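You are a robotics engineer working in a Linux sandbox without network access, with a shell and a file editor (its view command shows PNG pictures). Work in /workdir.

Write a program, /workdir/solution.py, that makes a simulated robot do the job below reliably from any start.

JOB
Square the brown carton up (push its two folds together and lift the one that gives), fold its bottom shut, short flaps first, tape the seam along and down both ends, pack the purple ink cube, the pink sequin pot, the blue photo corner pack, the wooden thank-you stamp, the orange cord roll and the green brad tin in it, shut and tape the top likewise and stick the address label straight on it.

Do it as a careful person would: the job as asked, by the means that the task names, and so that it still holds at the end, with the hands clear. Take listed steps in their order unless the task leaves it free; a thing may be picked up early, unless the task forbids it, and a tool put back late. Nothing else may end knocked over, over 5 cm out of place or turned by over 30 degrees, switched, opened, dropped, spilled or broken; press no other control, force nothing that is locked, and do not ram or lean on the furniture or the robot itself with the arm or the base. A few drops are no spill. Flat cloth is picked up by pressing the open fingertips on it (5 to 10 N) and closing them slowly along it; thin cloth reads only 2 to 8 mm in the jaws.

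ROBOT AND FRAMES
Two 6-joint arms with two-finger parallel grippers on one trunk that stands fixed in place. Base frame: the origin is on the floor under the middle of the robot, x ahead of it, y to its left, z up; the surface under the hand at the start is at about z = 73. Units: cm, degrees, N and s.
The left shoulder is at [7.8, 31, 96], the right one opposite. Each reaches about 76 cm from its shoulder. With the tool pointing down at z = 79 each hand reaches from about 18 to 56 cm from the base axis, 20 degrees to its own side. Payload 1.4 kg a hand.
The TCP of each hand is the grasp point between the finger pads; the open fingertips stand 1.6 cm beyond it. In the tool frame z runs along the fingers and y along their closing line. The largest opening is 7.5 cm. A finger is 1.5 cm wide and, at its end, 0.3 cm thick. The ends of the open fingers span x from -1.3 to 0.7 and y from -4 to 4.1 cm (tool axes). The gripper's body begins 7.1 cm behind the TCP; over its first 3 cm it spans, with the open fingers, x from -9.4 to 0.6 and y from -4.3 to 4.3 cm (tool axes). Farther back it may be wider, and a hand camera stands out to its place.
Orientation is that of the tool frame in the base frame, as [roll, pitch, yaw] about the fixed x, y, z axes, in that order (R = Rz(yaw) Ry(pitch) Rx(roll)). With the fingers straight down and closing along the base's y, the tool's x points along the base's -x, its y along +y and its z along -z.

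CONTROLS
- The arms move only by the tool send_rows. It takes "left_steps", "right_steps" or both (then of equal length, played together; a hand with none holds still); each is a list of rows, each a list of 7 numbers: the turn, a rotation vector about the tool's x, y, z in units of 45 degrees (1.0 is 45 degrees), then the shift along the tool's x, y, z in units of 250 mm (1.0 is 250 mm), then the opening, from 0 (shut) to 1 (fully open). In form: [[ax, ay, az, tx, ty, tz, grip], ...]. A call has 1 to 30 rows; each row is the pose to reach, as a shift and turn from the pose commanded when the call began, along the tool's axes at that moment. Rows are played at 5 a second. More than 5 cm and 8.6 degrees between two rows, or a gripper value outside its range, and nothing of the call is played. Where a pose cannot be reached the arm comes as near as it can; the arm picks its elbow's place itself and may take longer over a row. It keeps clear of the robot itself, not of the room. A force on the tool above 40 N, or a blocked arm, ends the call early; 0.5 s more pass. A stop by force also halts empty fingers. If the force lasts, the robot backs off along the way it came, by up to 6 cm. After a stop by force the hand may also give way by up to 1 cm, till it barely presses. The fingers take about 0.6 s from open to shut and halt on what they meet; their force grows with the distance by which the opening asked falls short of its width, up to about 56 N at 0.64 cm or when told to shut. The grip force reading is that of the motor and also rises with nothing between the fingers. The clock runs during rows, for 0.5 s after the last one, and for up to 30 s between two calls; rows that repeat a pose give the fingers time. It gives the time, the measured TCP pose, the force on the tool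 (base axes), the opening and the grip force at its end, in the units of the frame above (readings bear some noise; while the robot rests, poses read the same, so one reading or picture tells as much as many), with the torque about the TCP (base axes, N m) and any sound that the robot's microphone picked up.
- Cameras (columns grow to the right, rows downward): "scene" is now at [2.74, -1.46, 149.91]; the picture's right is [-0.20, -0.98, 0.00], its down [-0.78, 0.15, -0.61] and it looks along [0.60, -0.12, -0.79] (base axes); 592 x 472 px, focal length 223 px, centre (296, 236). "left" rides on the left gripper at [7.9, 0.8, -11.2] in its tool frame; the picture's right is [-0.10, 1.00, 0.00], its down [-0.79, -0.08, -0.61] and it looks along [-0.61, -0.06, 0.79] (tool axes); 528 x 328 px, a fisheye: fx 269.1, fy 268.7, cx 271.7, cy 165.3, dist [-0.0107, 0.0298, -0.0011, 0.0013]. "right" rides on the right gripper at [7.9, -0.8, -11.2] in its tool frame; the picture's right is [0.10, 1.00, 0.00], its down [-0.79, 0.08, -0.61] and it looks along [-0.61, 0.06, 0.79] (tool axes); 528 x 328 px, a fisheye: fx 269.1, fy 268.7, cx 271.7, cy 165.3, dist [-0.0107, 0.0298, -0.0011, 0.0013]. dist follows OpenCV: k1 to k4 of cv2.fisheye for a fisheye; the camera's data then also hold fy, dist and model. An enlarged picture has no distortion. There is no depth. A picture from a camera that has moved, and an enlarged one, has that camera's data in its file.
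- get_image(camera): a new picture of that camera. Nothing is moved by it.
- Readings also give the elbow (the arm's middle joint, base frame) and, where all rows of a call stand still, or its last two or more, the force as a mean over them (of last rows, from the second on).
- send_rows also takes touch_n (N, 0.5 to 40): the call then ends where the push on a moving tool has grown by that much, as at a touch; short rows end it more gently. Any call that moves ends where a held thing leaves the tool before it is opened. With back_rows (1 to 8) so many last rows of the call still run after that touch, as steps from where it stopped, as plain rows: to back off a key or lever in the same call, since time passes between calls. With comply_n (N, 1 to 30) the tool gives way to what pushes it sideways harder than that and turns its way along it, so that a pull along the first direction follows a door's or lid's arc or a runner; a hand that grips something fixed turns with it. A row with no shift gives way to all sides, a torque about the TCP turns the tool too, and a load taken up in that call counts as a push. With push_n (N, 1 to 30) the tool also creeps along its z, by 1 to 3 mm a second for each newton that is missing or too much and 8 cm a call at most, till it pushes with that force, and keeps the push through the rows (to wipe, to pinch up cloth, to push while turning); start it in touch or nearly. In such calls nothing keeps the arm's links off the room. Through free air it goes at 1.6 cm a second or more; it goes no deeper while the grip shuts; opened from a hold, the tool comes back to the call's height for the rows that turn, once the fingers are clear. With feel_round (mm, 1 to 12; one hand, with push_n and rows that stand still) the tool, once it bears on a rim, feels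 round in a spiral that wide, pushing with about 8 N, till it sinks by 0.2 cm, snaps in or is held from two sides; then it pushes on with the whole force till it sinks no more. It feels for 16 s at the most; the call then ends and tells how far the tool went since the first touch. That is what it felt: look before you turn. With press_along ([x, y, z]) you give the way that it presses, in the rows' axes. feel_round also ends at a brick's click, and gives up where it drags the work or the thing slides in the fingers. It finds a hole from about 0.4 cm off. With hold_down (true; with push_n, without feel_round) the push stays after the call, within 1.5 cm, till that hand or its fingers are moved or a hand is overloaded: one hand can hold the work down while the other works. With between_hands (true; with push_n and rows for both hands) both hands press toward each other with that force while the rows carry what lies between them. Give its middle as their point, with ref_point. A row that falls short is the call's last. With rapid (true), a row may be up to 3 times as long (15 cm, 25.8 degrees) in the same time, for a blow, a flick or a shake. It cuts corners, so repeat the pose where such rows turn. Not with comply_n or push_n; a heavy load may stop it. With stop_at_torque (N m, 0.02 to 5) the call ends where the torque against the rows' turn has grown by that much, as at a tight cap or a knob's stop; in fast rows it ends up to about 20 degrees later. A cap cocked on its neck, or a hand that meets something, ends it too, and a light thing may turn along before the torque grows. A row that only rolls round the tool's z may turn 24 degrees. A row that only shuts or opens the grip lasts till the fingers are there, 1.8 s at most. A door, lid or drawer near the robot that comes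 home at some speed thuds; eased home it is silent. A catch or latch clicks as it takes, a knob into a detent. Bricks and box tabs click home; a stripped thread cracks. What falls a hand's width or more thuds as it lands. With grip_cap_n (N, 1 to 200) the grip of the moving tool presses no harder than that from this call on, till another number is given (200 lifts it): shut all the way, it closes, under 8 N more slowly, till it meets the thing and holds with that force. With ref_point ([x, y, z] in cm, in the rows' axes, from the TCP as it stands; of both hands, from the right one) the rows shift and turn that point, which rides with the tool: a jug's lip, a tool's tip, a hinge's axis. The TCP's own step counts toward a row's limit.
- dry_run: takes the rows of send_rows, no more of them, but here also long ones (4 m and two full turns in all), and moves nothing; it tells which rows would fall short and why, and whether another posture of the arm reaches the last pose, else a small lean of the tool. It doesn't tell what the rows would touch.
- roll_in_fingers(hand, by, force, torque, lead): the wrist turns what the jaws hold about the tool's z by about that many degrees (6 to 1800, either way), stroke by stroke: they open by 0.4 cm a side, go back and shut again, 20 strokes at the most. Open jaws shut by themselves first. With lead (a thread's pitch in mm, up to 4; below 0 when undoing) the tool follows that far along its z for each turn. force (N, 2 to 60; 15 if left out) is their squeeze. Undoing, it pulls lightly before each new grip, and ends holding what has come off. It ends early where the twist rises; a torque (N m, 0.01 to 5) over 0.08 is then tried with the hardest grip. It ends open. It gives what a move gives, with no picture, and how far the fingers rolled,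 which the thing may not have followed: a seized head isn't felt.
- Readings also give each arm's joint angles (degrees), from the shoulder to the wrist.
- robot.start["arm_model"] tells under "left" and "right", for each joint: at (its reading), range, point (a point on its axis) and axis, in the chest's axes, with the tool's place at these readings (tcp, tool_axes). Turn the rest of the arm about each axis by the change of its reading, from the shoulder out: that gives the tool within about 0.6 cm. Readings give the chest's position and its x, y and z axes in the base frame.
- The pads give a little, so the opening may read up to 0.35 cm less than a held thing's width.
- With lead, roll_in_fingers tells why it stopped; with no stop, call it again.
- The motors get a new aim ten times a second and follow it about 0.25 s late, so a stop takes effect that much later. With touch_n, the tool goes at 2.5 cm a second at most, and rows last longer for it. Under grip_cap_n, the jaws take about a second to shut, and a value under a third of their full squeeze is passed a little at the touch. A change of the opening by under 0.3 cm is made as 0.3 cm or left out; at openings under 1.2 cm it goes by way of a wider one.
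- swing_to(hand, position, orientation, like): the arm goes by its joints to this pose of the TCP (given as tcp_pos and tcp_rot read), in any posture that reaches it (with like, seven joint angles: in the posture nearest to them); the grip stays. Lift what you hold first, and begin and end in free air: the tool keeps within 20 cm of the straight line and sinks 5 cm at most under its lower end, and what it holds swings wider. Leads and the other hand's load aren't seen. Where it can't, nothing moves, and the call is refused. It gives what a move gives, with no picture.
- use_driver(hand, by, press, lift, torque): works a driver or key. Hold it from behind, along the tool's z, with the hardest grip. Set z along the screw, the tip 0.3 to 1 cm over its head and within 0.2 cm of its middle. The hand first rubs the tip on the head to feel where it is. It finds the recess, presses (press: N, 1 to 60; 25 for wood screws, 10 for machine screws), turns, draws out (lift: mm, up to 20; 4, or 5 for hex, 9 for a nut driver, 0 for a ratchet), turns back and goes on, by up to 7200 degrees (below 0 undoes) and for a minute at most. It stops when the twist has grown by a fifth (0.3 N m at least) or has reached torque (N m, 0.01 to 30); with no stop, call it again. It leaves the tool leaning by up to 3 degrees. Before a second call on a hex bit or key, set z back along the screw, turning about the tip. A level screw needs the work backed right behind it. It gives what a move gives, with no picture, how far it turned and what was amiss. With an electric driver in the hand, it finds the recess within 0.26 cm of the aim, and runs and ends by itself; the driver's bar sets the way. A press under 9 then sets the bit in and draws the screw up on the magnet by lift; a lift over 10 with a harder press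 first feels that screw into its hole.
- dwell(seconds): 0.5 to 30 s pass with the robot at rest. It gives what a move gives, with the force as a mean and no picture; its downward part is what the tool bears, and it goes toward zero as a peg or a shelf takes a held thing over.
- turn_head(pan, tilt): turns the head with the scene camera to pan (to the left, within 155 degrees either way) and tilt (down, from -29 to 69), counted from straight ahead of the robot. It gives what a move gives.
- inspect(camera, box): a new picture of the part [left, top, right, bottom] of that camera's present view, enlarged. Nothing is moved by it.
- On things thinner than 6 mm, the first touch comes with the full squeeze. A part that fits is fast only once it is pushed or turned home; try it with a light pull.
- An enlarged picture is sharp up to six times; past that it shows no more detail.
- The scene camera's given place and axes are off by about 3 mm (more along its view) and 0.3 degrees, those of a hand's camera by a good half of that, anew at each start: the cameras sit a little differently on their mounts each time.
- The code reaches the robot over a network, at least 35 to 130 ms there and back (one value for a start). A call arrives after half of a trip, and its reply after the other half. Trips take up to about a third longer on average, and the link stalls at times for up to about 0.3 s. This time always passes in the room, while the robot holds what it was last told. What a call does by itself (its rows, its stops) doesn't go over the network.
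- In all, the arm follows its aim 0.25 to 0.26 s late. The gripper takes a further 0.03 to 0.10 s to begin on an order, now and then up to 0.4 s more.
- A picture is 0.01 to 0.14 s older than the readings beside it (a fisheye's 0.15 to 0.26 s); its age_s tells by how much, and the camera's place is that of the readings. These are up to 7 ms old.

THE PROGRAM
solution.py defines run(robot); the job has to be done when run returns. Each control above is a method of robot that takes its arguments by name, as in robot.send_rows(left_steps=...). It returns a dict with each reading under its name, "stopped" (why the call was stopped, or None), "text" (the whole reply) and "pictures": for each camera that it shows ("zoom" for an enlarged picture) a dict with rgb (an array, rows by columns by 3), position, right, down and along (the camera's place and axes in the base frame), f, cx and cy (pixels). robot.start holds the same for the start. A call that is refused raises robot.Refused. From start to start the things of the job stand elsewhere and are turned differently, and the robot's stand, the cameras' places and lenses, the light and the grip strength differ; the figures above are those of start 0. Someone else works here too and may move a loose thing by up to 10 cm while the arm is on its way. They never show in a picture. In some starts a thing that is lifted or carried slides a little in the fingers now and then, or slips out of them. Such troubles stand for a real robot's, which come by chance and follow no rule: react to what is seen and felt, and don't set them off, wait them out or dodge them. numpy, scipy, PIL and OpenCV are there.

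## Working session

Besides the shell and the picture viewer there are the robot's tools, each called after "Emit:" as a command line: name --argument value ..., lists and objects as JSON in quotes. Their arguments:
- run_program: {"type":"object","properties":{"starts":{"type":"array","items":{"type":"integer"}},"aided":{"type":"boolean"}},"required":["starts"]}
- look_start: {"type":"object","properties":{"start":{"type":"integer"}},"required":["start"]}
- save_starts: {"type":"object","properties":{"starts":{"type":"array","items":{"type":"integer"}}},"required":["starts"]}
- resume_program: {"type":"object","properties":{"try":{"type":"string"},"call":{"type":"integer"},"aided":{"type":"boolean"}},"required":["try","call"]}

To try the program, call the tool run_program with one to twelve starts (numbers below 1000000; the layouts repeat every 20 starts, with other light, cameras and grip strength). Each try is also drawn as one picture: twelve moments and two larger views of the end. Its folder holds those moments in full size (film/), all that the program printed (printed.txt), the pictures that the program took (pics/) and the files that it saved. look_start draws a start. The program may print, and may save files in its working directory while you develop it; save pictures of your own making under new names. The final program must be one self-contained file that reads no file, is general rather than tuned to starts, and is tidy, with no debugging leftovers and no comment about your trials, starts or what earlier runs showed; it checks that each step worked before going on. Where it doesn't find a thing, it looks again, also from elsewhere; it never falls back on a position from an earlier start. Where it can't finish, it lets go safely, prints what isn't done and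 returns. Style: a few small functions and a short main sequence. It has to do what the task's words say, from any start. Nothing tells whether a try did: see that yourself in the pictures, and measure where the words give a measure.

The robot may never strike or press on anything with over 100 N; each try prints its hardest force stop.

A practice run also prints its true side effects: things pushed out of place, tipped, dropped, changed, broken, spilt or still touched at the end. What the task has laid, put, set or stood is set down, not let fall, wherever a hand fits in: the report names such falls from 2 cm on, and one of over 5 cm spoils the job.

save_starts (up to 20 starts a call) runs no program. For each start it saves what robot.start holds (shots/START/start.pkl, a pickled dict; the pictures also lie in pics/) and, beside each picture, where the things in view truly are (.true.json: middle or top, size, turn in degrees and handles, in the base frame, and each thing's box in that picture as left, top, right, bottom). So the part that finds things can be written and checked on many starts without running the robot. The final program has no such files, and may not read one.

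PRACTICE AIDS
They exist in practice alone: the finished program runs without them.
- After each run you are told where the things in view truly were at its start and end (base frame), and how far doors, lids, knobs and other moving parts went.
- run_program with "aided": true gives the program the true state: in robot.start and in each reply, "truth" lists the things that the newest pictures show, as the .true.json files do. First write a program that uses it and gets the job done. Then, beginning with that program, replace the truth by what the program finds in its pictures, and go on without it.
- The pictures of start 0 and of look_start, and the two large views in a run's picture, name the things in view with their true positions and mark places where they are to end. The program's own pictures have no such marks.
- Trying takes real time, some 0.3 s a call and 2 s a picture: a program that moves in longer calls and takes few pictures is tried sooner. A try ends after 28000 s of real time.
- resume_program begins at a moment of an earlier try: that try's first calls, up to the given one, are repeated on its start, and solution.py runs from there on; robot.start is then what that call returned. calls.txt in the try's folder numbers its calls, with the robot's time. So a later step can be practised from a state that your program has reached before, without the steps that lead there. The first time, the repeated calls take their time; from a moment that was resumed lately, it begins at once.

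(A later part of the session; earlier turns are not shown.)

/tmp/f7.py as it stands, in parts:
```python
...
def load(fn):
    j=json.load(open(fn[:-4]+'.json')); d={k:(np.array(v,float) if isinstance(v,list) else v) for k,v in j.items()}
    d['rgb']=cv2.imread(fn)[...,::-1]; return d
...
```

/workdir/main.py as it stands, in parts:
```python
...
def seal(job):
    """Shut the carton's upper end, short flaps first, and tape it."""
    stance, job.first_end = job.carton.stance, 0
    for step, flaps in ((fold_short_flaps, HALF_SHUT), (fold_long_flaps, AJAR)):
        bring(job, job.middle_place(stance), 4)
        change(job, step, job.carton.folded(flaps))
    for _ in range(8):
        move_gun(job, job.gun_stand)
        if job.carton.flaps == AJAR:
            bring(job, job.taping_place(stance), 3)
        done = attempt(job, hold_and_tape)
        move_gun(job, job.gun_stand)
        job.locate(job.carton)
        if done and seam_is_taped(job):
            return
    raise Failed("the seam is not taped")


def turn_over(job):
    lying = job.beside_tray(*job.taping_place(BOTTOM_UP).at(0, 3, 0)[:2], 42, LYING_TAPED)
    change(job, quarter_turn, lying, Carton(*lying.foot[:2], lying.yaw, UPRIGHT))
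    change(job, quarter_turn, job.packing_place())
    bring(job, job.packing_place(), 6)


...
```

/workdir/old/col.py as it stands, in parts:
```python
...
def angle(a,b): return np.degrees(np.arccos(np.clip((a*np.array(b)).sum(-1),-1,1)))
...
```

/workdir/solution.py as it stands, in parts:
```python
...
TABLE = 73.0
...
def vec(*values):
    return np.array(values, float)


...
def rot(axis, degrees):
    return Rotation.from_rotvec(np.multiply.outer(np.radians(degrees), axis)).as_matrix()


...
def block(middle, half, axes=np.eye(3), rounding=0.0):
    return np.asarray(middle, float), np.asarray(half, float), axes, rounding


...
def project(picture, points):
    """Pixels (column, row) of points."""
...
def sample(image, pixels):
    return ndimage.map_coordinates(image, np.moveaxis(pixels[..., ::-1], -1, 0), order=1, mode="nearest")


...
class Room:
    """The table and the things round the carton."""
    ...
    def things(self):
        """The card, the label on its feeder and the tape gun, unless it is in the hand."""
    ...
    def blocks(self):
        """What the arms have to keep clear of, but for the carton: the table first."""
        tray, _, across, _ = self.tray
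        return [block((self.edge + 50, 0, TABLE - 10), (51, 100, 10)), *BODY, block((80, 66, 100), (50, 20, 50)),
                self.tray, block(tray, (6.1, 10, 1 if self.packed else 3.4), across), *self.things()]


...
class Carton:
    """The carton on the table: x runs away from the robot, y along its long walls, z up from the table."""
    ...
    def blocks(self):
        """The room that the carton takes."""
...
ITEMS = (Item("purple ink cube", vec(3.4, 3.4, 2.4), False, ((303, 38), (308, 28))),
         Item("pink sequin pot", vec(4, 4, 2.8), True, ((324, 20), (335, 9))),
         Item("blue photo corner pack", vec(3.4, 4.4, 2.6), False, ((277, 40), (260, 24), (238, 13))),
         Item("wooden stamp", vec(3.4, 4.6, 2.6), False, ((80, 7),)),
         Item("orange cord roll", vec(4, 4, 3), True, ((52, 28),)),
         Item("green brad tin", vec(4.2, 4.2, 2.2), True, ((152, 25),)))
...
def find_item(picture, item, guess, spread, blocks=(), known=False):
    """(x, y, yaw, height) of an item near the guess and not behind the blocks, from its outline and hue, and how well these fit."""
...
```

```bash
cd /workdir; python3 - <<'E'
import pickle,cv2,numpy as np,glob
d='runs/111_start95/'
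fs=['head503','item505','head508','item536','head548','item554','item575','inside499']
ims=[pickle.load(open(d+f+'.pkl','rb'))[0]['rgb'][...,::-1] for f in fs]
ims=[cv2.resize(i,(480,420)) for i in ims]
cv2.imwrite('/tmp/a.png',np.vstack([np.hstack(ims[:4]),np.hstack(ims[4:])]))
E
awk '/==== pack_all/{f=1} f' runs/111_start95/log.txt | cut -c1-200 | grep -v easiest | awk '/^\[590/{g=1} g' | head -70
```

```text
[590] took 3.3 [34.7, 5.6, 79.2] yaw -11.0 tilt 180 z [77.9, 80.5]
[594] STOPPED stopped in row 8 (right hand): the force on the tool changed by as much as was asked; the commanded pose now lies on the row's line, as far along as the tool got
[594] set [0.1 0.1 0. ] [-0.1  0.2 -1. ] [48.2, -28.5, 75.6] yaw 96.0 tilt 158 z [73.4, 77.8] C[51.5, -24.5, 78.2] -81.0 90 f90 b90
[597] left it [48.4, -28.4, 75.0] yaw 97.0 tilt 172 z [73.4, 76.6]
[599] ==== pack wall 1949 cpu 65
[600] orange cord roll [42.9 21.8  3.1  0.3] 83.6 [ 42.6  21.5 -23.5   0.3] 80.4 [42.6, 21.5, 74.9] yaw 94.0 tilt 0 z [73.4, 76.4]
[603] hover [42.2 21.2  7.3  0.4] 78.4 [42.6, 21.5, 74.9] yaw 94.0 tilt 0 z [73.4, 76.4]
[608] took 3.9 [42.4, 21.6, 79.8] yaw 93.0 tilt 0 z [78.2, 81.3]
[608] aside 36.0 6.0 -180 0.0
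[611] STOPPED stopped in row 3 (left hand): the force on the tool changed by as much as was asked; the commanded pose now lies on the row's line, as far along as the tool got
[611] set [ 0.1 -0.1  0. ] [0.1 0.1 1.4] [36.4, 6.0, 74.6] yaw -90.0 tilt 2 z [73.0, 76.2] C[51.5, -24.5, 78.2] -81.0 90 f90 b90
[614] left it [36.4, 6.0, 74.5] yaw -90.0 tilt 0 z [73.0, 76.0]
[616] orange cord roll [36.1  5.8 74.5  0.3] 87.1 [36.1  5.9 28.1  0.3] 87.0 [36.4, 6.0, 74.5] yaw -90.0 tilt 0 z [73.0, 76.0]
[617]  C[51.5, -24.5, 78.2] yaw-81 tilt90 rbf=90 w 87.4
[617] carton (4, 0) [ 43.9 -26.2] 8.8 skew 2.8 fit [84. 84.] moved [ 0.1 -0.1 -0.4] err [-0.1 -0.5 -0.2]
[620] hover [36.2  6.2 74.7 -0.2] 86.7 [36.4, 6.0, 74.5] yaw -90.0 tilt 0 z [73.0, 76.0]
[624] took 3.9 [36.2, 5.8, 79.5] yaw -91.0 tilt 1 z [77.9, 81.0]
[627] STOPPED stopped in row 8 (right hand): the force on the tool changed by as much as was asked; the commanded pose now lies on the row's line, as far along as the tool got
[627] set [0.1 0.  1.3] [ 1.8 -0.1  1.1] [47.3, -25.0, 78.0] yaw -124.0 tilt 21 z [75.7, 80.4] C[51.5, -24.5, 78.2] -81.0 90 f90 b90
[629] left it [47.1, -24.9, 96.8] yaw -124.0 tilt 20 z [94.4, 99.2]
[632] STOPPED stopped in row 8 (right hand): the force on the tool changed by as much as was asked; the commanded pose now lies on the row's line, as far along as the tool got
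[632] set [ 0.3 -0.1  1.2] [ 0.7 -1.   1.2] [45.3, -26.4, 77.6] yaw -126.0 tilt 11 z [75.6, 79.6] C[51.5, -24.5, 78.2] -81.0 90 f90 b90
[635] left it [42.8, -28.6, 75.4] yaw -80.0 tilt 89 z [72.7, 78.1]
[636] ==== pack wall 2075 cpu 68
[637] green brad tin [43.7 23.4 30.4  0.3] 1.3 [41.9 29.2 -8.5  0.3] 75.5 [41.8, 29.1, 74.5] yaw 99.0 tilt 0 z [73.4, 75.6]
[639] hover [41.8 28.9 -7.6  0.4] 88.7 [41.8, 29.1, 74.5] yaw 99.0 tilt 0 z [73.4, 75.6]
[643] took 4.1 [41.8, 29.2, 79.1] yaw 100.0 tilt 0 z [78.0, 80.2]
[643] aside 36.0 6.0 -90 0.0
[646] STOPPED stopped in row 3 (left hand): the force on the tool changed by as much as was asked; the commanded pose now lies on the row's line, as far along as the tool got
[646] set [ 0.2 -0.1  0. ] [0.2 0.5 1.9] [36.3, 5.8, 74.1] yaw 18.0 tilt 0 z [73.0, 75.2] C[51.5, -24.5, 78.2] -81.0 90 f90 b90
[649] left it [36.3, 5.8, 74.1] yaw 18.0 tilt 0 z [73.0, 75.2]
[651] green brad tin [ 36.    5.7 114.4   0.3] 82.9 [36.   5.8  9.4  0.3] 83.2 [36.3, 5.8, 74.1] yaw 18.0 tilt 0 z [73.0, 75.2]
[652]  C[51.5, -24.5, 78.2] yaw-81 tilt90 rbf=90 w 87.4
[652] carton (4, 0) [ 43.8 -26.2] 9.1 skew 2.1 fit [85. 85.] moved [-0.   0.   0.4] err [-0.1 -0.5  0.1]
[655] hover [36.2  5.9  8.6 -0.2] 89.3 [36.3, 5.8, 74.1] yaw 18.0 tilt 0 z [73.0, 75.2]
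[659] took 4.1 [36.2, 5.7, 78.8] yaw 18.0 tilt 0 z [77.7, 79.9]
[662] STOPPED stopped in row 7 (right hand): the force on the tool changed by as much as was asked; the commanded pose now lies on the row's line, as far along as the tool got
[662] set [-0.2 -0.1  2.6] [-1.5 -0.1  0.3] [42.4, -27.4, 78.2] yaw 168.0 tilt 19 z [76.2, 80.2] C[51.5, -24.5, 78.2] -81.0 90 b90 f90
[664] left it [42.5, -27.3, 95.3] yaw 168.0 tilt 18 z [93.4, 97.3]
[667] STOPPED stopped in row 8 (right hand): the force on the tool changed by as much as was asked; the commanded pose now lies on the row's line, as far along as the tool got
[667] set [-0.   0.5  1.3] [1.9 0.  2.3] [45.0, -25.3, 77.1] yaw -12.0 tilt 21 z [75.2, 79.1] C[51.4, -24.5, 78.3] -81.0 90 f90 b90
[670] left it [44.7, -25.6, 76.4] yaw -7.0 tilt 39 z [73.8, 79.0]
[672] purple ink cube [ 48.1  22.5 -31.2   0.3] 1.7 [ 52.3  12.1 -45.7   0.3] 10.5 [47.6, -19.6, 74.9] yaw 15.0 tilt 0 z [73.7, 76.1]
[673] purple ink cube [45.  10.4 28.6  0.3] 7.8 [52.5 13.2 -5.7  0.3] 10.4 [47.6, -19.6, 74.9] yaw 15.0 tilt 0 z [73.7, 76.1]
[674] purple ink cube [ 48.5 -29.4 -77.1   0.3] -90.5 [ 31.6 -18.6  33.    0.3] 8.1 [47.6, -19.6, 74.9] yaw 15.0 tilt 0 z [73.7, 76.1]
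[675] pink sequin pot [43.6 23.6  5.8  0.3] 1.2 [52.1 13.  89.5  0.3] 9.6 [43.3, -32.8, 75.2] yaw 169.0 tilt 0 z [73.7, 76.6]
[676] pink sequin pot [ 50.1   9.4 -92.1   0.3] 6.2 [52.1 13.1 74.5  0.3] 9.4 [43.3, -32.8, 75.2] yaw 169.0 tilt 0 z [73.7, 76.6]
[677] pink sequin pot [ 48.1 -29.1  33.8   0.3] -89.8 [ 32.6 -18.1 -44.8   0.3] 6.6 [43.3, -32.8, 75.2] yaw 169.0 tilt 0 z [73.7, 76.6]
[678] blue photo corner pack [ 48.1  22.3 -29.7   0.3] 2.2 [51.7 13.5  7.2  0.3] 14.7 [41.6, -22.2, 75.0] yaw -78.0 tilt 0 z [73.7, 76.4]
[679] blue photo corner pack [ 50.1  12.9 -81.2   0.3] 14.3 [52.1 13.7 -6.8  0.3] 19.2 [41.6, -22.2, 75.0] yaw -78.0 tilt 0 z [73.7, 76.4]
[680] blue photo corner pack [ 47.7 -29.5 -78.4   0.3] -88.4 [ 31.9 -17.5 -56.3   0.3] 7.5 [41.6, -22.2, 75.0] yaw -78.0 tilt 0 z [73.7, 76.4]
[681] wooden stamp [47.1 23.  28.7  0.3] 0.9 [ 42.   10.7 -82.3   0.3] 31.4 [48.5, -28.6, 75.0] yaw 99.0 tilt 172 z [73.4, 76.6]
[682] wooden stamp [ 47.    9.9 -50.1   0.3] 10.6 [63.6  4.8 -7.5  0.3] 28.8 [48.5, -28.6, 75.0] yaw 99.0 tilt 172 z [73.4, 76.6]
[683] wooden stamp [ 47.2 -29.6   4.8   0.3] -64.7 [ 43.4 -52.4  67.9   0.3] 30.4 [48.5, -28.6, 75.0] yaw 99.0 tilt 172 z [73.4, 76.6]
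[684] orange cord roll [43.5 23.6 23.   0.3] 0.9 [ 52.   13.  -75.5   0.3] 9.0 [41.9, -28.7, 75.3] yaw -76.0 tilt 90 z [72.5, 78.1]
[685] orange cord roll [50.1  9.6 16.3  0.3] 6.5 [ 52.   13.  104.7   0.3] 8.8 [41.9, -28.7, 75.3] yaw -76.0 tilt 90 z [72.5, 78.1]
[686] orange cord roll [ 47.8 -28.9  72.5   0.3] -73.2 [  32.6  -17.9 -117.     0.3] 6.5 [41.9, -28.7, 75.3] yaw -76.0 tilt 90 z [72.5, 78.1]
[687] green brad tin [ 43.8  23.6 101.9   0.3] 1.0 [ 38.8  30.  115.7   0.3] 8.5 [44.7, -25.6, 76.4] yaw -7.0 tilt 39 z [73.8, 79.0]
[688] green brad tin [50.1  9.5 77.4  0.3] 5.9 [52.4 13.2 95.   0.3] 8.1 [44.7, -25.6, 76.4] yaw -7.0 tilt 39 z [73.8, 79.0]
[689] green brad tin [  47.5  -27.7 -117.     0.3] -78.9 [ 32.7 -18.2  45.1   0.3] 6.4 [44.7, -25.6, 76.4] yaw -7.0 tilt 39 z [73.8, 79.0]
[691]  C[51.1, -24.8, 78.2] yaw-81 tilt90 bbf=90 w 87.4
[691] carton (4, 0) [ 43.5 -26.5] 9.9 skew 1.5 fit [85. 85.] moved [-0.4 -0.3  0.8] err [-0.1 -0.5  0.9]
[691] ==== seal wall 2234 cpu 78
[691] ==== slide wall 2234 cpu 78
[694]  C[51.1, -24.8, 78.2] yaw-81 tilt90 bbf=90 w 87.4
[694] carton (4, 0) [ 43.5 -26.4] 9.7 skew 2.9 fit [60.] moved [ 0.1  0.1 -0.3] err [-0.  -0.4  0.7]
[694] confirm 63.2 60.4
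[696] pinch 0.3 [ 0.3 -1.1  0.3] C[51.0, -24.6, 78.3] -80.0 90 b90
[697] slid 0.3 [ 1.8 -2.9  2. ] C[48.7, -15.7, 78.6] -88.0 90 b90
[701]  C[48.7, -15.9, 78.2] yaw-88 tilt90 w 87.4
```

View /tmp/a.png

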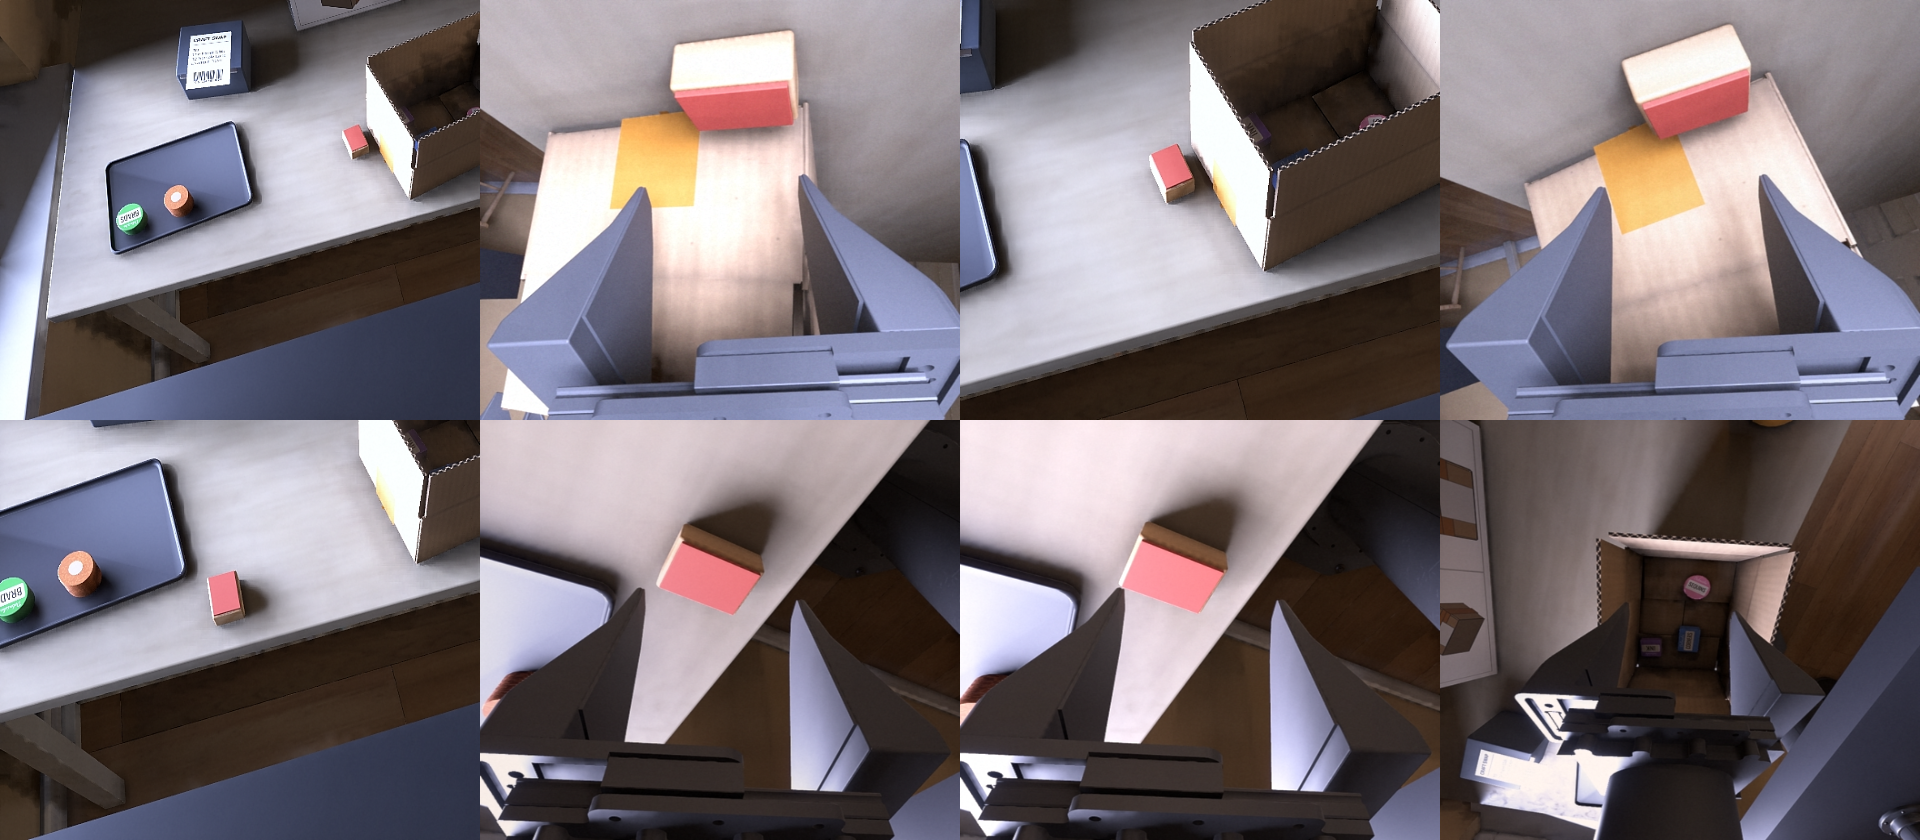

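```bash
cd /workdir; nproc; cat > /tmp/s1.py <<'E'
import pickle,sys,glob
sys.path.insert(0,'/workdir')
from solution import *
import solution
from multiprocessing import Pool
rows=[]
for fn in sorted(glob.glob('/workdir/runs/111*/head*.pkl')+glob.glob('/workdir/runs/111*/item*.pkl')):
    pic,name,mid,T=pickle.load(open(fn,'rb'))
    t=[v for k,v in T.items() if 'stamp' in k]
    if not t: continue
    t=t[0]; c=vec(*t['centre'])
    if c[1]<-12 or c[2]>75.5 or ('item' in fn and 'stamp' not in name): continue
    rgb = cv2.GaussianBlur(pic["rgb"].astype(np.float32), (0, 0), .8) / 255
    light, a, b = cv2.cvtColor(rgb, cv2.COLOR_RGB2LAB).transpose(2, 0, 1)
    colour = a + 1j * b; grey = colour[(light > 25) & (np.abs(colour) < 14)]
    colour = colour - np.median(grey.real) - 1j * np.median(grey.imag)
    R=rot(Z,t['yaw']-90); o=np.repeat(vec(-X, Y, X, -Y), 6, 0); pts=(o+np.cross(Z,o)*np.tile(np.linspace(-.8,.8,6),4)[:,None])*(1.4,2,0)
    px=project(pic,c+1.3*Z+pts@R.T)
    if px.min()<0 or px[:,0].max()>pic['rgb'].shape[1] or px[:,1].max()>pic['rgb'].shape[0]: continue
    v=np.median(sample(colour.real,px))+1j*np.median(sample(colour.imag,px))
    key=(fn.split('/')[-2],fn.split('/')[-1][:4],t['tilt']>90)
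    if key in rows: continue
    rows.append(key); print(key,'L',np.median(sample(light,px)).round(),'hue',np.degrees(np.angle(v)).round(),'chroma',abs(v).round(1))
E
python3 /tmp/s1.py
```

```text
2
('111_start60', 'head', False) L 66.0 hue 85.0 chroma 9.0
('111_start60', 'item', False) L 71.0 hue 87.0 chroma 8.7
('111_start64', 'head', False) L 79.0 hue 148.0 chroma 5.3
('111_start64', 'item', False) L 98.0 hue 126.0 chroma 6.9
('111_start67', 'head', False) L 83.0 hue 95.0 chroma 9.5
('111_start67', 'item', False) L 82.0 hue 92.0 chroma 1.9
('111_start68', 'head', False) L 65.0 hue 121.0 chroma 3.6
('111_start69', 'head', False) L 82.0 hue 83.0 chroma 8.8
('111_start69', 'item', False) L 67.0 hue 90.0 chroma 6.8
('111_start72', 'head', False) L 68.0 hue 86.0 chroma 13.4
('111_start72', 'item', False) L 52.0 hue 67.0 chroma 4.8
('111_start73', 'head', False) L 99.0 hue 135.0 chroma 5.9
('111_start73', 'item', False) L 98.0 hue 123.0 chroma 6.9
('111_start75', 'head', False) L 84.0 hue 85.0 chroma 7.1
('111_start75', 'item', False) L 65.0 hue -82.0 chroma 1.8
('111_start78', 'head', False) L 86.0 hue 88.0 chroma 9.9
('111_start78', 'item', False) L 85.0 hue 83.0 chroma 10.2
('111_start84', 'head', False) L 99.0 hue 141.0 chroma 4.7
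('111_start84', 'item', False) L 99.0 hue 151.0 chroma 3.8
('111_start95', 'head', False) L 100.0 hue 122.0 chroma 7.3
('111_start95', 'head', True) L 71.0 hue 30.0 chroma 35.4
('111_start95', 'item', False) L 67.0 hue 89.0 chroma 4.6
('111_start95', 'item', True) L 61.0 hue 34.0 chroma 25.7
```

```bash
cd /workdir; cat > /tmp/s2.py <<'E'
import pickle,sys,glob
sys.path.insert(0,'/workdir')
from solution import *
from multiprocessing import Pool
V={'old':((80,7),),'a':((80,7),(130,4.5),(31,32)),'b':((80,7),(130,6),(31,32)),'c':((85,7),(125,3.5),(31,32))}
def room_of(d,call):
    A=pickle.load(open(d+'/aims.pkl','rb')); k=max(c for c in A if c<=call and len(A[c])>2); c,room,_,_=pickle.loads(A[k][2]); r=Room.__new__(Room); r.__dict__=room
    return r,Carton(*c)
def f(fn):
    pic,name,mid,T=pickle.load(open(fn,'rb')); d=fn.rsplit('/',1)[0]; call=int(fn.split('/')[-1][4:-4])
    t=[v for k,v in T.items() if 'stamp' in k]; c=vec(*t[0]['centre']) if t else None
    item=ITEMS[3]; out=[]
    if 'item' in fn:
        for k,v in V.items():
            p,fit=find_item(pic,item._replace(colours=v),mid,4,known=True); out.append(f'{k}:{fit:.2f}/{np.linalg.norm(p[:2]-c[:2]):.1f}')
        return fn[14:],'hover',t[0]['tilt'],out
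    room,carton=room_of(d,call); elsewhere=[*carton.blocks(), *room.things(), block((room.edge - 50, 0, TABLE), (49, 100, .5))]
    spread=13 if np.linalg.norm(mid[:2]-(room.edge+16,12))>.01 and np.linalg.norm(mid[:2]-(room.edge+16,-28))>.01 else 24
    there=c is not None and c[1]>-12 and (np.abs(c[:2]-mid[:2])<spread).all()
    for k,v in V.items():
        p,fit=find_item(pic,item._replace(colours=v),mid,spread,elsewhere); out.append(f'{k}:{fit:.2f}/'+(f'{np.linalg.norm(p[:2]-c[:2]):.1f}' if there else str(p[:2].round())))
    return fn[14:],'there' if there else 'absent',spread,out
fs=[]
for d in sorted(glob.glob('/workdir/runs/111*')):
    H=sorted(glob.glob(d+'/head*.pkl')); N=[pickle.load(open(h,'rb'))[1] for h in H]
    st=[h for h,n in zip(H,N) if 'stamp' in n]
    fs+=H[:1]+(st[:1]+st[-3:] if '95' not in d else st[:3]+st[9:12]+st[-3:])+[h for h in sorted(glob.glob(d+'/item*.pkl')) if 'stamp' in pickle.load(open(h,'rb'))[1]]
R=Pool(2).map(f,fs)
for kind in('there','hover','absent'):
    for r in R:
        if r[1]==kind: print(r[0],r[1],r[2],*r[3])
E
time python3 /tmp/s2.py
```

```text
111_start60/head401.pkl there 13 old:0.87/1.0 a:0.92/1.0 b:0.92/1.0 c:0.92/1.0
111_start60/head495.pkl there 13 old:0.86/1.0 a:0.91/1.0 b:0.90/1.0 c:0.91/1.0
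111_start64/head401.pkl there 13 old:0.49/0.8 a:0.76/0.8 b:0.74/0.8 c:0.74/0.8
111_start64/head468.pkl there 13 old:0.59/0.8 a:0.77/0.8 b:0.76/0.8 c:0.76/0.8
111_start67/head440.pkl there 13 old:0.87/0.8 a:0.85/0.7 b:0.86/0.8 c:0.87/0.7
111_start67/head514.pkl there 13 old:0.86/0.8 a:0.85/0.7 b:0.86/0.8 c:0.87/0.7
111_start68/head404.pkl there 13 old:0.44/21.5 a:0.74/0.6 b:0.64/0.4 c:0.71/1.1
111_start69/head406.pkl there 13 old:0.74/0.8 a:0.77/0.7 b:0.77/0.6 c:0.77/0.7
111_start69/head470.pkl there 13 old:0.79/0.8 a:0.80/0.7 b:0.82/0.7 c:0.80/0.8
111_start72/head396.pkl there 13 old:0.91/0.8 a:0.89/0.8 b:0.91/0.8 c:0.86/0.8
111_start72/head492.pkl there 13 old:0.91/0.9 a:0.89/0.8 b:0.90/0.9 c:0.86/0.8
111_start73/head398.pkl there 13 old:0.51/0.4 a:0.84/0.3 b:0.85/0.4 c:0.76/0.3
111_start73/head499.pkl there 13 old:0.69/0.4 a:0.87/0.4 b:0.88/0.4 c:0.82/0.4
111_start75/head379.pkl there 13 old:0.94/0.3 a:0.94/0.3 b:0.94/0.2 c:0.93/0.3
111_start75/head473.pkl there 13 old:0.94/0.2 a:0.94/0.2 b:0.94/0.2 c:0.92/0.2
111_start78/head404.pkl there 13 old:0.90/0.2 a:0.84/0.2 b:0.86/0.2 c:0.86/0.2
111_start78/head486.pkl there 13 old:0.90/0.2 a:0.85/0.2 b:0.86/0.2 c:0.86/0.2
111_start84/head396.pkl there 13 old:0.44/0.7 a:0.77/0.3 b:0.69/0.3 c:0.75/0.2
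111_start84/head461.pkl there 13 old:0.46/0.7 a:0.82/0.3 b:0.78/0.2 c:0.79/0.2
111_start95/head381.pkl there 13 old:0.70/0.0 a:0.89/0.1 b:0.89/0.1 c:0.89/0.1
111_start95/head480.pkl there 13 old:0.71/0.0 a:0.89/0.1 b:0.89/0.1 c:0.89/0.1
111_start95/head503.pkl there 24 old:0.60/1.7 a:0.81/0.5 b:0.80/0.5 c:0.79/0.5
111_start95/head549.pkl there 24 old:0.41/0.3 a:0.75/0.6 b:0.75/0.6 c:0.73/0.4
111_start60/item499.pkl hover 0 old:0.85/1.0 a:0.77/0.9 b:0.80/1.0 c:0.78/0.9
111_start64/item470.pkl hover 0 old:0.51/0.5 a:0.89/0.5 b:0.89/0.5 c:0.87/0.5
111_start64/item487.pkl hover 0 old:0.67/0.8 a:0.71/0.8 b:0.70/0.8 c:0.72/0.8
111_start67/item518.pkl hover 0 old:0.53/0.7 a:0.60/0.7 b:0.54/0.7 c:0.68/0.6
111_start67/item529.pkl hover 0 old:0.58/0.8 a:0.71/0.8 b:0.67/0.8 c:0.78/0.7
111_start69/item473.pkl hover 0 old:0.85/0.5 a:0.86/0.5 b:0.86/0.5 c:0.89/0.5
111_start69/item490.pkl hover 0 old:0.80/0.6 a:0.79/0.5 b:0.80/0.5 c:0.81/0.7
111_start72/item496.pkl hover 0 old:0.62/1.2 a:0.79/1.2 b:0.73/1.2 c:0.81/1.2
111_start73/item501.pkl hover 0 old:0.54/0.8 a:0.83/0.7 b:0.83/0.8 c:0.83/0.7
111_start73/item523.pkl hover 0 old:0.32/4.2 a:0.33/1.2 b:0.33/0.9 c:0.34/0.9
111_start75/item477.pkl hover 0 old:0.40/3.5 a:0.38/3.5 b:0.38/3.4 c:0.36/3.3
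111_start75/item486.pkl hover 0 old:0.87/0.8 a:0.86/0.7 b:0.87/0.8 c:0.86/0.7
111_start75/item502.pkl hover 9 old:0.75/1.1 a:0.75/0.7 b:0.74/0.7 c:0.74/0.7
111_start78/item488.pkl hover 0 old:0.86/0.7 a:0.86/0.6 b:0.87/0.6 c:0.85/0.3
111_start78/item504.pkl hover 0 old:0.81/0.2 a:0.74/0.2 b:0.78/0.2 c:0.70/0.2
111_start84/item463.pkl hover 0 old:0.52/0.2 a:0.69/0.2 b:0.66/0.2 c:0.71/0.2
111_start84/item479.pkl hover 0 old:0.80/0.1 a:0.79/0.2 b:0.80/0.0 c:0.77/0.1
111_start95/item485.pkl hover 0 old:0.67/1.0 a:0.77/0.8 b:0.73/1.0 c:0.79/0.7
111_start95/item505.pkl hover 180 old:0.34/4.3 a:0.40/2.2 b:0.48/2.5 c:0.40/0.3
111_start95/item510.pkl hover 180 old:0.37/4.1 a:0.50/3.0 b:0.51/3.0 c:0.52/2.9
111_start95/item518.pkl hover 180 old:0.32/2.8 a:0.51/2.9 b:0.50/2.9 c:0.52/2.9
111_start95/item523.pkl hover 180 old:0.33/4.2 a:0.48/2.9 b:0.51/3.5 c:0.52/3.5
111_start95/item528.pkl hover 180 old:0.35/4.1 a:0.50/3.6 b:0.51/3.3 c:0.52/4.2
111_start95/item536.pkl hover 180 old:0.39/1.5 a:0.49/3.0 b:0.49/3.0 c:0.51/3.0
111_start95/item554.pkl hover 180 old:0.32/1.2 a:0.46/1.2 b:0.45/1.1 c:0.45/1.2
111_start95/item568.pkl hover 180 old:0.32/1.3 a:0.41/1.3 b:0.43/1.3 c:0.43/1.4
111_start95/item575.pkl hover 180 old:0.35/1.3 a:0.41/1.2 b:0.43/1.3 c:0.40/1.3
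111_start95/item586.pkl hover 180 old:0.34/0.9 a:0.54/0.3 b:0.55/0.3 c:0.52/0.6
111_start60/head571.pkl absent 13 old:0.17/[49. -0.] a:0.25/[58. 24.] b:0.24/[58. 24.] c:0.36/[48. -0.]
111_start60/head572.pkl absent 24 old:0.19/[38. 32.] a:0.31/[71. -9.] b:0.25/[71. -8.] c:0.33/[ 71. -10.]
111_start60/head573.pkl absent 24 old:0.31/[ 48. -13.] a:0.26/[ 51. -45.] b:0.29/[ 51. -44.] c:0.29/[71. -8.]
111_start64/head557.pkl absent 13 old:0.12/[37.  4.] a:0.32/[37.  4.] b:0.28/[37.  3.] c:0.35/[46.  0.]
111_start64/head558.pkl absent 24 old:0.27/[ 41. -12.] a:0.33/[65.  4.] b:0.23/[66.  3.] c:0.30/[62.  5.]
111_start64/head559.pkl absent 24 old:0.27/[ 42. -12.] a:0.26/[ 44. -44.] b:0.25/[ 44. -44.] c:0.24/[ 44. -45.]
111_start67/head600.pkl absent 13 old:0.18/[44.  7.] a:0.20/[33.  7.] b:0.18/[44.  7.] c:0.23/[42.  3.]
111_start67/head601.pkl absent 24 old:0.36/[63.  6.] a:0.35/[60.  6.] b:0.35/[63.  6.] c:0.37/[60.  5.]
111_start67/head602.pkl absent 24 old:0.25/[ 43. -45.] a:0.26/[ 43. -44.] b:0.25/[ 43. -45.] c:0.26/[ 43. -45.]
111_start69/head560.pkl absent 13 old:0.18/[44.  2.] a:0.23/[45.  2.] b:0.20/[45.  3.] c:0.20/[43.  1.]
111_start69/head561.pkl absent 24 old:0.19/[63. -1.] a:0.28/[63. -1.] b:0.19/[63. -1.] c:0.32/[59. -1.]
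111_start69/head562.pkl absent 24 old:0.20/[ 43. -44.] a:0.20/[ 43. -44.] b:0.20/[ 43. -44.] c:0.20/[ 43. -44.]
111_start72/head579.pkl absent 13 old:0.32/[36. 15.] a:0.32/[36. 15.] b:0.33/[36. 15.] c:0.32/[44. 16.]
111_start72/head580.pkl absent 24 old:0.31/[ 40. -12.] a:0.27/[54.  5.] b:0.31/[ 40. -12.] c:0.30/[54.  6.]
111_start72/head581.pkl absent 24 old:0.27/[ 41. -12.] a:0.26/[ 43. -45.] b:0.26/[ 41. -13.] c:0.28/[ 41. -13.]
111_start73/head602.pkl absent 13 old:0.19/[35. 16.] a:0.27/[50. 14.] b:0.22/[46. 14.] c:0.31/[50. 14.]
111_start73/head603.pkl absent 24 old:0.20/[65.  4.] a:0.38/[63.  5.] b:0.31/[62.  5.] c:0.39/[62.  5.]
111_start73/head604.pkl absent 24 old:0.26/[ 43. -45.] a:0.26/[ 43. -45.] b:0.26/[ 43. -44.] c:0.23/[ 46. -49.]
111_start75/head586.pkl absent 13 old:0.23/[42.  8.] a:0.26/[42.  8.] b:0.25/[42.  8.] c:0.31/[48.  9.]
111_start75/head587.pkl absent 24 old:0.29/[ 40. -13.] a:0.20/[42.  8.] b:0.24/[32. 35.] c:0.28/[68. -5.]
111_start75/head588.pkl absent 24 old:0.29/[ 41. -13.] a:0.25/[ 40. -13.] b:0.23/[ 39. -13.] c:0.20/[ 41. -13.]
111_start78/head590.pkl absent 13 old:0.14/[21. 10.] a:0.23/[22. 14.] b:0.19/[21. 10.] c:0.35/[22. 11.]
111_start78/head591.pkl absent 24 old:0.22/[51.  6.] a:0.27/[47.  6.] b:0.24/[50.  6.] c:0.30/[47.  6.]
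111_start78/head592.pkl absent 24 old:0.22/[ 48. -49.] a:0.22/[ 49. -49.] b:0.23/[ 50. -48.] c:0.21/[ 50. -49.]
111_start84/head552.pkl absent 13 old:0.08/[32. 18.] a:0.07/[32. 15.] b:0.08/[32. 16.] c:0.08/[47.  4.]
111_start84/head553.pkl absent 24 old:0.19/[ 42. -12.] a:0.16/[67.  4.] b:0.19/[ 42. -12.] c:0.29/[67.  4.]
111_start84/head554.pkl absent 24 old:0.20/[ 43. -44.] a:0.20/[ 43. -44.] b:0.20/[ 43. -44.] c:0.16/[ 40. -42.]
111_start95/head502.pkl absent 13 old:0.33/[43. 22.] a:0.38/[43. 21.] b:0.39/[42. 21.] c:0.45/[41. 11.]
111_start95/head550.pkl absent 24 old:0.39/[ 61. -20.] a:0.34/[ 61. -20.] b:0.39/[ 61. -20.] c:0.31/[ 61. -19.]
111_start95/head557.pkl absent 13 old:0.30/[43. 22.] a:0.54/[42. 30.] b:0.52/[42. 30.] c:0.45/[42. 30.]
111_start95/head681.pkl absent 13 old:0.31/[42. 11.] a:0.37/[42. 11.] b:0.36/[41. 11.] c:0.46/[41. 11.]
111_start95/head682.pkl absent 24 old:0.29/[64.  5.] a:0.35/[63.  6.] b:0.32/[63.  6.] c:0.40/[63.  6.]
111_start95/head683.pkl absent 24 old:0.30/[ 43. -52.] a:0.27/[ 44. -47.] b:0.28/[ 44. -52.] c:0.23/[ 45. -49.]
real	0m30.955s
user	0m54.531s
sys	0m4.820s
```

```bash
cd /workdir; for d in runs/111*; do echo "## $d"; grep -E "SETBACK|STOPPED.*(left the|blocked|reach|40)|SOUND.*(thud|crack)|tape seen|\] label|REACH" $d/log.txt | cut -c1-190; grep "====" $d/log.txt | awk '{printf "%s ", $3}' | sed 's/fold_short_flaps/S/g;s/fold_long_flaps/L/g;s/hold_and_tape gun tape/T/g;s/quarter_turn/Q/g'; echo; done
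```

```text
## runs/111_start60
[180] STOPPED stopped in row 3 (left hand): the held thing left the tool; the commanded pose is now the measured one
[199] REACH left 1 2 [ 45.2 -10.6  96. ] [ 44.  57.  28.  69.  76. -34.]
[357] tape seen [7.9 7.8 7.6 8.1 8.2 8.1 7.9 8.2 8.3 8.1 8.2 8.3 8.2 8.  8.1 8.1 8.  8.1 8.4 8.3 8.  5.9 5.9 5.8]
[605] REACH left 1 2 [ 46.4 -12.5  87.4] [ 43.  66.  29.  61.  72. -35.]
[606] REACH left 1 2 [ 46.5 -12.8  86.5] [ 43.  68.  28.  60.  72. -35.]
[607] REACH left 0 2 [ 46.5 -12.8  86.5] [ 43.  68.  28.  60.  72. -35.]
[763] tape seen [7.9 8.2 8.2 8.  8.  8.  7.9 7.9 7.9 8.1 8.  8.  7.9 8.1 8.1 7.8 8.2 8.1 8.2 8.  8.6 6.6 6.7 6.8]
[793] label [ 45.3 -23.1 -57. ] 94.85505 [44.8, -22.4, 83.5] yaw -147.0 tilt 0 z [83.5, 83.5]
prepare calibrate move_gun set_up square_up stand_up seal S L slide T turn_over Q Q pack_all pack pack pack pack pack pack seal slide S L slide T stick_label tidy_up 
## runs/111_start64
[357] tape seen [8.3 8.2 8.2 8.  8.1 8.1 7.9 8.  8.1 7.9 8.1 8.1 8.2 8.2 8.2 8.2 8.1 8.2 8.2 8.2 8.2 6.1 6.2 6.1]
[751] tape seen [8.3 8.1 8.2 8.1 8.2 8.2 8.  8.  8.  8.3 8.2 8.1 8.2 8.  8.1 8.2 8.1 8.2 8.2 8.1 8.4 6.2 6.4 6.4]
[779] label [ 39.7 -21.8 -53.4] 96.8293 [39.2, -21.3, 83.5] yaw -143.0 tilt 0 z [83.5, 83.5]
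prepare calibrate move_gun set_up square_up stand_up seal S L slide T turn_over Q Q pack_all pack pack pack pack pack pack seal slide S L slide T stick_label tidy_up 
## runs/111_start67
[276] STOPPED stopped in row 3 (right hand): the held thing left the tool; the commanded pose is now the measured one
[280] SETBACK the tape gun does not come into the hand
[394] tape seen [7.9 7.6 7.7 7.7 7.7 7.8 7.7 7.8 7.8 7.7 7.8 7.7 7.9 7.8 7.6 7.7 7.7 7.6 7.5 7.6 7.6 6.9 6.8 6.7]
[463] STOPPED stopped in row 4 (left hand): the held thing left the tool; the commanded pose is now the measured one
[522] STOPPED stopped in row 4 (right hand): the held thing left the tool; the commanded pose is now the measured one
[790] tape seen [7.9 7.8 7.8 7.7 7.9 7.8 7.9 7.8 7.9 7.7 7.6 7.6 7.7 7.6 7.7 7.5 7.6 7.5 7.5 7.4 7.6 6.7 6.6 6.6]
[818] label [ 39.2 -22.7 -55.9] 95.7732 [38.6, -22.6, 83.5] yaw -147.0 tilt 0 z [83.5, 83.5]
prepare calibrate move_gun set_up square_up stand_up seal S L slide hold_and_tape gun T turn_over Q Q pack_all pack pack pack pack pack pack seal slide S L slide T stick_label tidy_up 
## runs/111_start68
[358] tape seen [8.6 8.5 8.1 8.3 8.2 8.2 8.3 8.1 8.  8.  8.2 8.3 8.3 8.1 8.1 8.4 8.1 8.2 8.1 8.2 8.3 2.  1.3 1.4]
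[467] SETBACK the purple ink cube is not packed
[540] SETBACK the purple ink cube is not packed
prepare calibrate move_gun set_up square_up stand_up seal S L slide T turn_over Q Q pack_all pack pack 
## runs/111_start69
[362] tape seen [7.7 7.5 7.5 7.4 7.7 7.4 7.4 7.2 7.6 7.5 7.6 7.4 7.7 7.4 7.6 7.5 7.3 7.4 7.2 7.4 7.4 7.4 7.3 7.3]
[752] tape seen [7.7 7.6 7.6 7.6 7.7 7.4 7.5 7.5 7.5 7.5 7.5 7.3 7.5 7.4 7.5 7.3 7.5 7.2 7.3 7.3 7.4 7.2 7.2 7.2]
[781] label [ 39.9 -22.  -52.7] 97.962 [39.6, -22.0, 83.5] yaw -143.0 tilt 0 z [83.5, 83.5]
prepare calibrate move_gun set_up square_up stand_up seal S L slide T turn_over Q Q pack_all pack pack pack pack pack pack seal slide S L slide T stick_label tidy_up 
## runs/111_start70
[282] STOPPED stopped in row 27 (right hand): the held thing left the tool; the commanded pose is now the measured one
[285] SETBACK the tape gun was stopped or lost
prepare calibrate move_gun set_up square_up stand_up seal S L slide T 
## runs/111_start72
[351] tape seen [8.5 8.6 8.4 8.4 8.3 8.3 8.3 8.1 8.2 8.2 8.4 8.4 8.5 8.3 8.4 8.3 8.5 8.4 8.4 8.5 8.4 1.8 1.9 2. ]
[768] tape seen [8.5 8.4 8.4 8.4 8.5 8.5 8.6 8.3 8.4 8.2 8.1 8.1 8.2 8.4 8.2 8.3 8.2 8.3 8.3 8.3 8.5 4.3 4.6 5. ]
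[797] label [ 39.1 -22.1 -51.8] 96.15521 [38.4, -22.2, 83.5] yaw -142.0 tilt 0 z [83.5, 83.5]
prepare calibrate move_gun set_up square_up stand_up seal S L slide T turn_over Q Q pack_all pack pack pack pack pack pack seal slide S L slide T stick_label tidy_up 
## runs/111_start73
[176] STOPPED stopped in row 3 (left hand): the held thing left the tool; the commanded pose is now the measured one
[354] tape seen [8.4 8.1 8.5 8.3 8.2 8.1 8.2 8.4 8.3 8.2 8.3 8.1 8.6 8.6 8.4 8.7 8.6 8.8 8.6 8.5 8.7 4.  4.2 4.2]
[791] tape seen [8.2 8.3 8.3 8.3 8.3 8.4 8.4 8.3 8.3 8.3 8.1 8.3 8.4 8.3 8.3 8.4 8.5 8.5 8.4 8.6 8.5 4.7 4.7 4.8]
[821] label [ 39.1 -21.7 -53.4] 95.50989 [38.9, -20.9, 83.5] yaw -144.0 tilt 0 z [83.5, 83.5]
prepare calibrate move_gun set_up square_up stand_up seal S L slide T turn_over Q Q pack_all pack pack pack pack pack pack seal slide S L slide T stick_label tidy_up 
## runs/111_start75
[157] STOPPED stopped in row 4 (left hand): the held thing left the tool; the commanded pose is now the measured one
[335] tape seen [7.8 7.7 7.8 7.7 7.8 7.7 7.7 7.9 7.7 7.7 7.7 7.8 7.7 7.7 7.8 7.9 7.8 7.9 7.7 7.7 7.9 1.8 2.1 2.5]
[480] REACH right 4 5 [45.  12.5 81. ] [ 47.  73.  29.  59.  80. -42.]
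[778] tape seen [7.7 7.5 7.7 7.7 7.7 7.6 7.6 7.6 7.7 7.6 7.6 7.3 7.3 7.3 7.6 7.7 7.6 7.7 7.6 7.7 7.7 4.7 5.  5.2]
[805] label [ 39.8 -22.8 -51.9] 96.86437 [40.3, -22.6, 83.5] yaw -142.0 tilt 0 z [83.5, 83.5]
prepare calibrate move_gun set_up square_up stand_up seal S L slide T turn_over Q Q pack_all pack pack pack pack pack pack seal slide S L slide T stick_label tidy_up 
## runs/111_start78
[360] tape seen [7.9 7.7 7.7 7.8 7.7 7.7 7.7 7.8 7.7 7.6 7.7 7.7 7.6 7.7 7.6 7.6 7.8 7.7 7.7 7.6 7.7 6.9 6.9 6.8]
[780] tape seen [7.8 7.8 7.8 7.8 7.8 7.8 7.6 7.6 7.7 7.7 7.6 7.6 7.6 7.7 7.6 7.7 7.6 7.8 7.6 7.7 7.8 7.  7.  6.9]
[808] label [ 39.8 -21.4 -52.5] 98.629524 [39.5, -21.2, 83.5] yaw -142.0 tilt 0 z [83.5, 83.5]
prepare calibrate move_gun set_up square_up stand_up seal S L slide T turn_over Q Q pack_all pack pack pack pack pack pack seal slide S L slide T stick_label tidy_up 
## runs/111_start84
[352] tape seen [8.3 8.  7.9 8.2 8.1 8.1 8.2 7.8 8.  7.9 8.  8.  8.  8.1 7.9 7.9 8.  7.9 8.  8.1 8.1 7.1 7.2 7.1]
[742] tape seen [8.3 8.2 8.1 8.  8.1 8.2 7.9 8.2 7.9 8.  7.8 7.6 7.8 7.8 7.9 7.7 8.  7.8 8.  7.9 8.  7.  6.9 6.9]
[770] label [ 40.8 -21.7 -52.9] 98.85872 [40.9, -21.8, 83.5] yaw -143.0 tilt 0 z [83.5, 83.5]
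prepare calibrate move_gun set_up square_up stand_up seal S L slide T turn_over Q Q pack_all pack pack pack pack pack pack seal slide S L slide T stick_label tidy_up 
## runs/111_start95
[337] tape seen [9.1 8.8 9.  8.8 8.9 8.8 8.8 8.7 8.7 8.7 8.6 8.6 8.6 8.6 8.6 8.7 8.6 8.7 8.7 8.7 8.6 2.6 2.6 2.5]
[493] SOUND heard: thud
[493] STOPPED stopped in row 13 (right hand): the held thing left the tool; the commanded pose is now the measured one
[556] SETBACK the wooden stamp is not packed
[872] tape seen [8.8 8.6 8.8 8.8 8.7 8.8 8.7 8.7 8.7 8.6 8.6 8.4 8.5 8.6 8.4 8.5 8.5 8.5 8.4 8.5 8.6 2.8 2.9 3. ]
[900] label [ 40.7 -22.3 -53.1] 94.37132 [41.0, -22.0, 83.5] yaw -143.0 tilt 0 z [83.5, 83.5]
prepare calibrate move_gun set_up square_up stand_up seal S L slide T turn_over Q Q pack_all pack pack pack pack pack pack pack seal slide S L slide T stick_label tidy_up 
```

```bash
cd /workdir; for s in 60 73 75; do awk '/==== stand_up/{f=1} /==== seal/{f=0} f' runs/111_start$s/log.txt | cut -c1-170; done; awk '/^\[46[0-9]\]|^\[52[0-6]\]|^\[27[4-9]\]|^\[28[0-9]\]/' runs/111_start67/log.txt | cut -c1-190
```

```text
[176] ==== stand_up wall 622 cpu 16
[176] easiest left (40, 20, 5) margin 22.0 gap 4.2
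[180] STOPPED stopped in row 3 (left hand): the held thing left the tool; the commanded pose is now the measured one
[180] 0.9
[180]  C[51.1, -20.1, 73.8] yaw-76 tilt5 bbf=-4 w 91.6
[181] [ 0.4 -0.1 -2.2]
[181]  C[44.8, -19.4, 78.3] yaw-76 tilt23 w 91.4
[182] [-2.   2.4 -1.5]
[182]  C[31.7, -18.9, 87.2] yaw-77 tilt73 w 91.3
[183] [ 0.  -0.5  0.1]
[183]  C[31.3, -18.9, 86.1] yaw-77 tilt75 w 91.3
[184] [-3.5  1.2 -1.4]
[184]  C[38.0, -17.5, 85.7] yaw-78 tilt90 bbf=3 w 88.8
[185]  C[38.0, -17.4, 85.6] yaw-78 tilt90 w 88.8
[187]  C[38.0, -17.4, 85.6] yaw-78 tilt90 w 88.8
[187] carton (2, 0) [ 46.4 -16.5] 12.1 skew 1.8 fit [89. 90. 58. 62.] moved [-0.7  0.7 -0.9] err [ 0.9 -0.7  0.1]
[172] ==== stand_up wall 566 cpu 16
[172] easiest left (40, 20, 2.5) margin 27.0 gap 3.7
[176] STOPPED stopped in row 3 (left hand): the held thing left the tool; the commanded pose is now the measured one
[176] 0.6
[176]  C[49.1, -20.1, 73.4] yaw-85 tilt3 bbf=-10 w 92.3
[177] [ 0.8 -2.3 -0.8]
[177]  C[41.0, -18.0, 78.4] yaw-86 tilt24 w 91.5
[178] [-1.9  1.7 -1.8]
[178]  C[25.7, -14.0, 87.5] yaw-87 tilt75 w 91.5
[179] [-0.1 -0.7 -0.2]
[179]  C[25.4, -13.9, 86.5] yaw-87 tilt76 w 91.5
[180] [-4.5  1.9  0.7]
[180]  C[32.4, -13.9, 85.8] yaw-87 tilt90 bbf=4 w 89.2
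[181]  C[32.4, -13.7, 85.6] yaw-87 tilt90 w 89.1
[183]  C[32.4, -13.7, 85.6] yaw-87 tilt90 w 89.1
[183] carton (2, 0) [ 40.5 -14.4] 4.9 skew 3.2 fit [83. 83. 41. 61.] moved [-0.5  1.1  1.9] err [ 0.5 -1.1  1.9]
[153] ==== stand_up wall 514 cpu 15
[153] easiest left (40, 28, 2.5) margin 21.0 gap 2.2
[157] STOPPED stopped in row 4 (left hand): the held thing left the tool; the commanded pose is now the measured one
[157] 0.8
[157]  C[44.1, -20.6, 73.8] yaw-86 tilt6 bbf=-10 w 91.0
[158] [ 0.3 -0.2 -1.5]
[158]  C[37.5, -18.9, 78.7] yaw-86 tilt27 bbf=-5 w 90.7
[159] [-2.5  1.9 -1.9]
[159]  C[26.9, -15.4, 86.4] yaw-86 tilt71 bbf=-4 w 90.7
[160] [-0.2  0.6  0.8]
[160]  C[26.7, -15.2, 85.4] yaw-86 tilt72 bbf=-4 w 90.0
[161] [-3.5  1.7  1.9]
[161]  C[32.8, -15.0, 85.7] yaw-87 tilt90 bbf=3 w 86.9
[162]  C[32.8, -15.0, 85.6] yaw-87 tilt90 w 86.8
[164]  C[32.8, -15.0, 85.6] yaw-87 tilt90 w 86.8
[164] carton (2, 0) [ 40.2 -15.3] 4.9 skew 3.6 fit [74. 75. 51. 62.] moved [-0.8  0.2  1.9] err [-0.3 -0.7  1.9]
[274] gun 2.2 [ 0.2 -1.5  1.1] [34.4, -63.9, 75.9] yaw 27.0 tilt 0 z [73.0, 78.8] [ 35.3 -64.   73. ] 27.0
[276] STOPPED stopped in row 3 (right hand): the held thing left the tool; the commanded pose is now the measured one
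[280] SETBACK the tape gun does not come into the hand
[283] easiest right (0, (18, 0), 0) margin 23.0 gap 5.1
[287] gun 2.2 [-0.8  1.5  0.9] [32.6, -66.8, 75.9] yaw 30.0 tilt 0 z [73.0, 78.8] [ 33.6 -66.9  73. ] 31.0
[460] hover [40.2 11.3 35.8  1.6] 55.6 [39.0, 10.7, 74.8] yaw 92.0 tilt 0 z [73.4, 76.2]
[463] STOPPED stopped in row 4 (left hand): the held thing left the tool; the commanded pose is now the measured one
[464] took 0.0 [38.8, 9.7, 74.8] yaw 87.0 tilt 0 z [73.4, 76.2]
[467] pink sequin pot [ 43.4  19.1 -51.6   0.3] 6.9 [ 39.6   9.5 -43.4   0.3] 74.2 [38.8, 9.7, 74.8] yaw 87.0 tilt 0 z [73.4, 76.2]
[467] easiest right (2.6, 45, 15, 0) margin 25.0 gap 1.8
[468]  C[49.5, -22.7, 78.2] yaw-80 tilt90 rbf=90 w 87.4
[468] carton (4, 0) [ 42.9 -24.4] 10.4 skew 1.4 fit [88. 88.] moved [ 0.9 -0.1  1.9] err [ 0.9 -0.4  0.4]
[468] easiest right (2.6, 45, 15, 0) margin 25.0 gap 1.8
[522] STOPPED stopped in row 4 (right hand): the held thing left the tool; the commanded pose is now the measured one
[522] took 0.1 [34.2, 8.9, 74.7] yaw 94.0 tilt 0 z [73.4, 76.0]
[525] wooden stamp [35.   8.7  4.1  0.3] 87.5 [35.   8.7  3.8  0.3] 87.3 [34.2, 8.9, 74.7] yaw 94.0 tilt 0 z [73.4, 76.0]
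[525] easiest right (2.6, 90, 5, 0) margin 26.0 gap 1.8
[526]  C[49.5, -22.7, 78.2] yaw-80 tilt90 rbf=90 w 87.4
[526] carton (4, 0) [ 42.9 -24.5] 10.6 skew 1.6 fit [89. 90.] moved [-0.   0.  -0.1] err [ 0.9 -0.4  0.6]
[526] easiest right (2.6, 90, 5, 0) margin 26.0 gap 1.8
```

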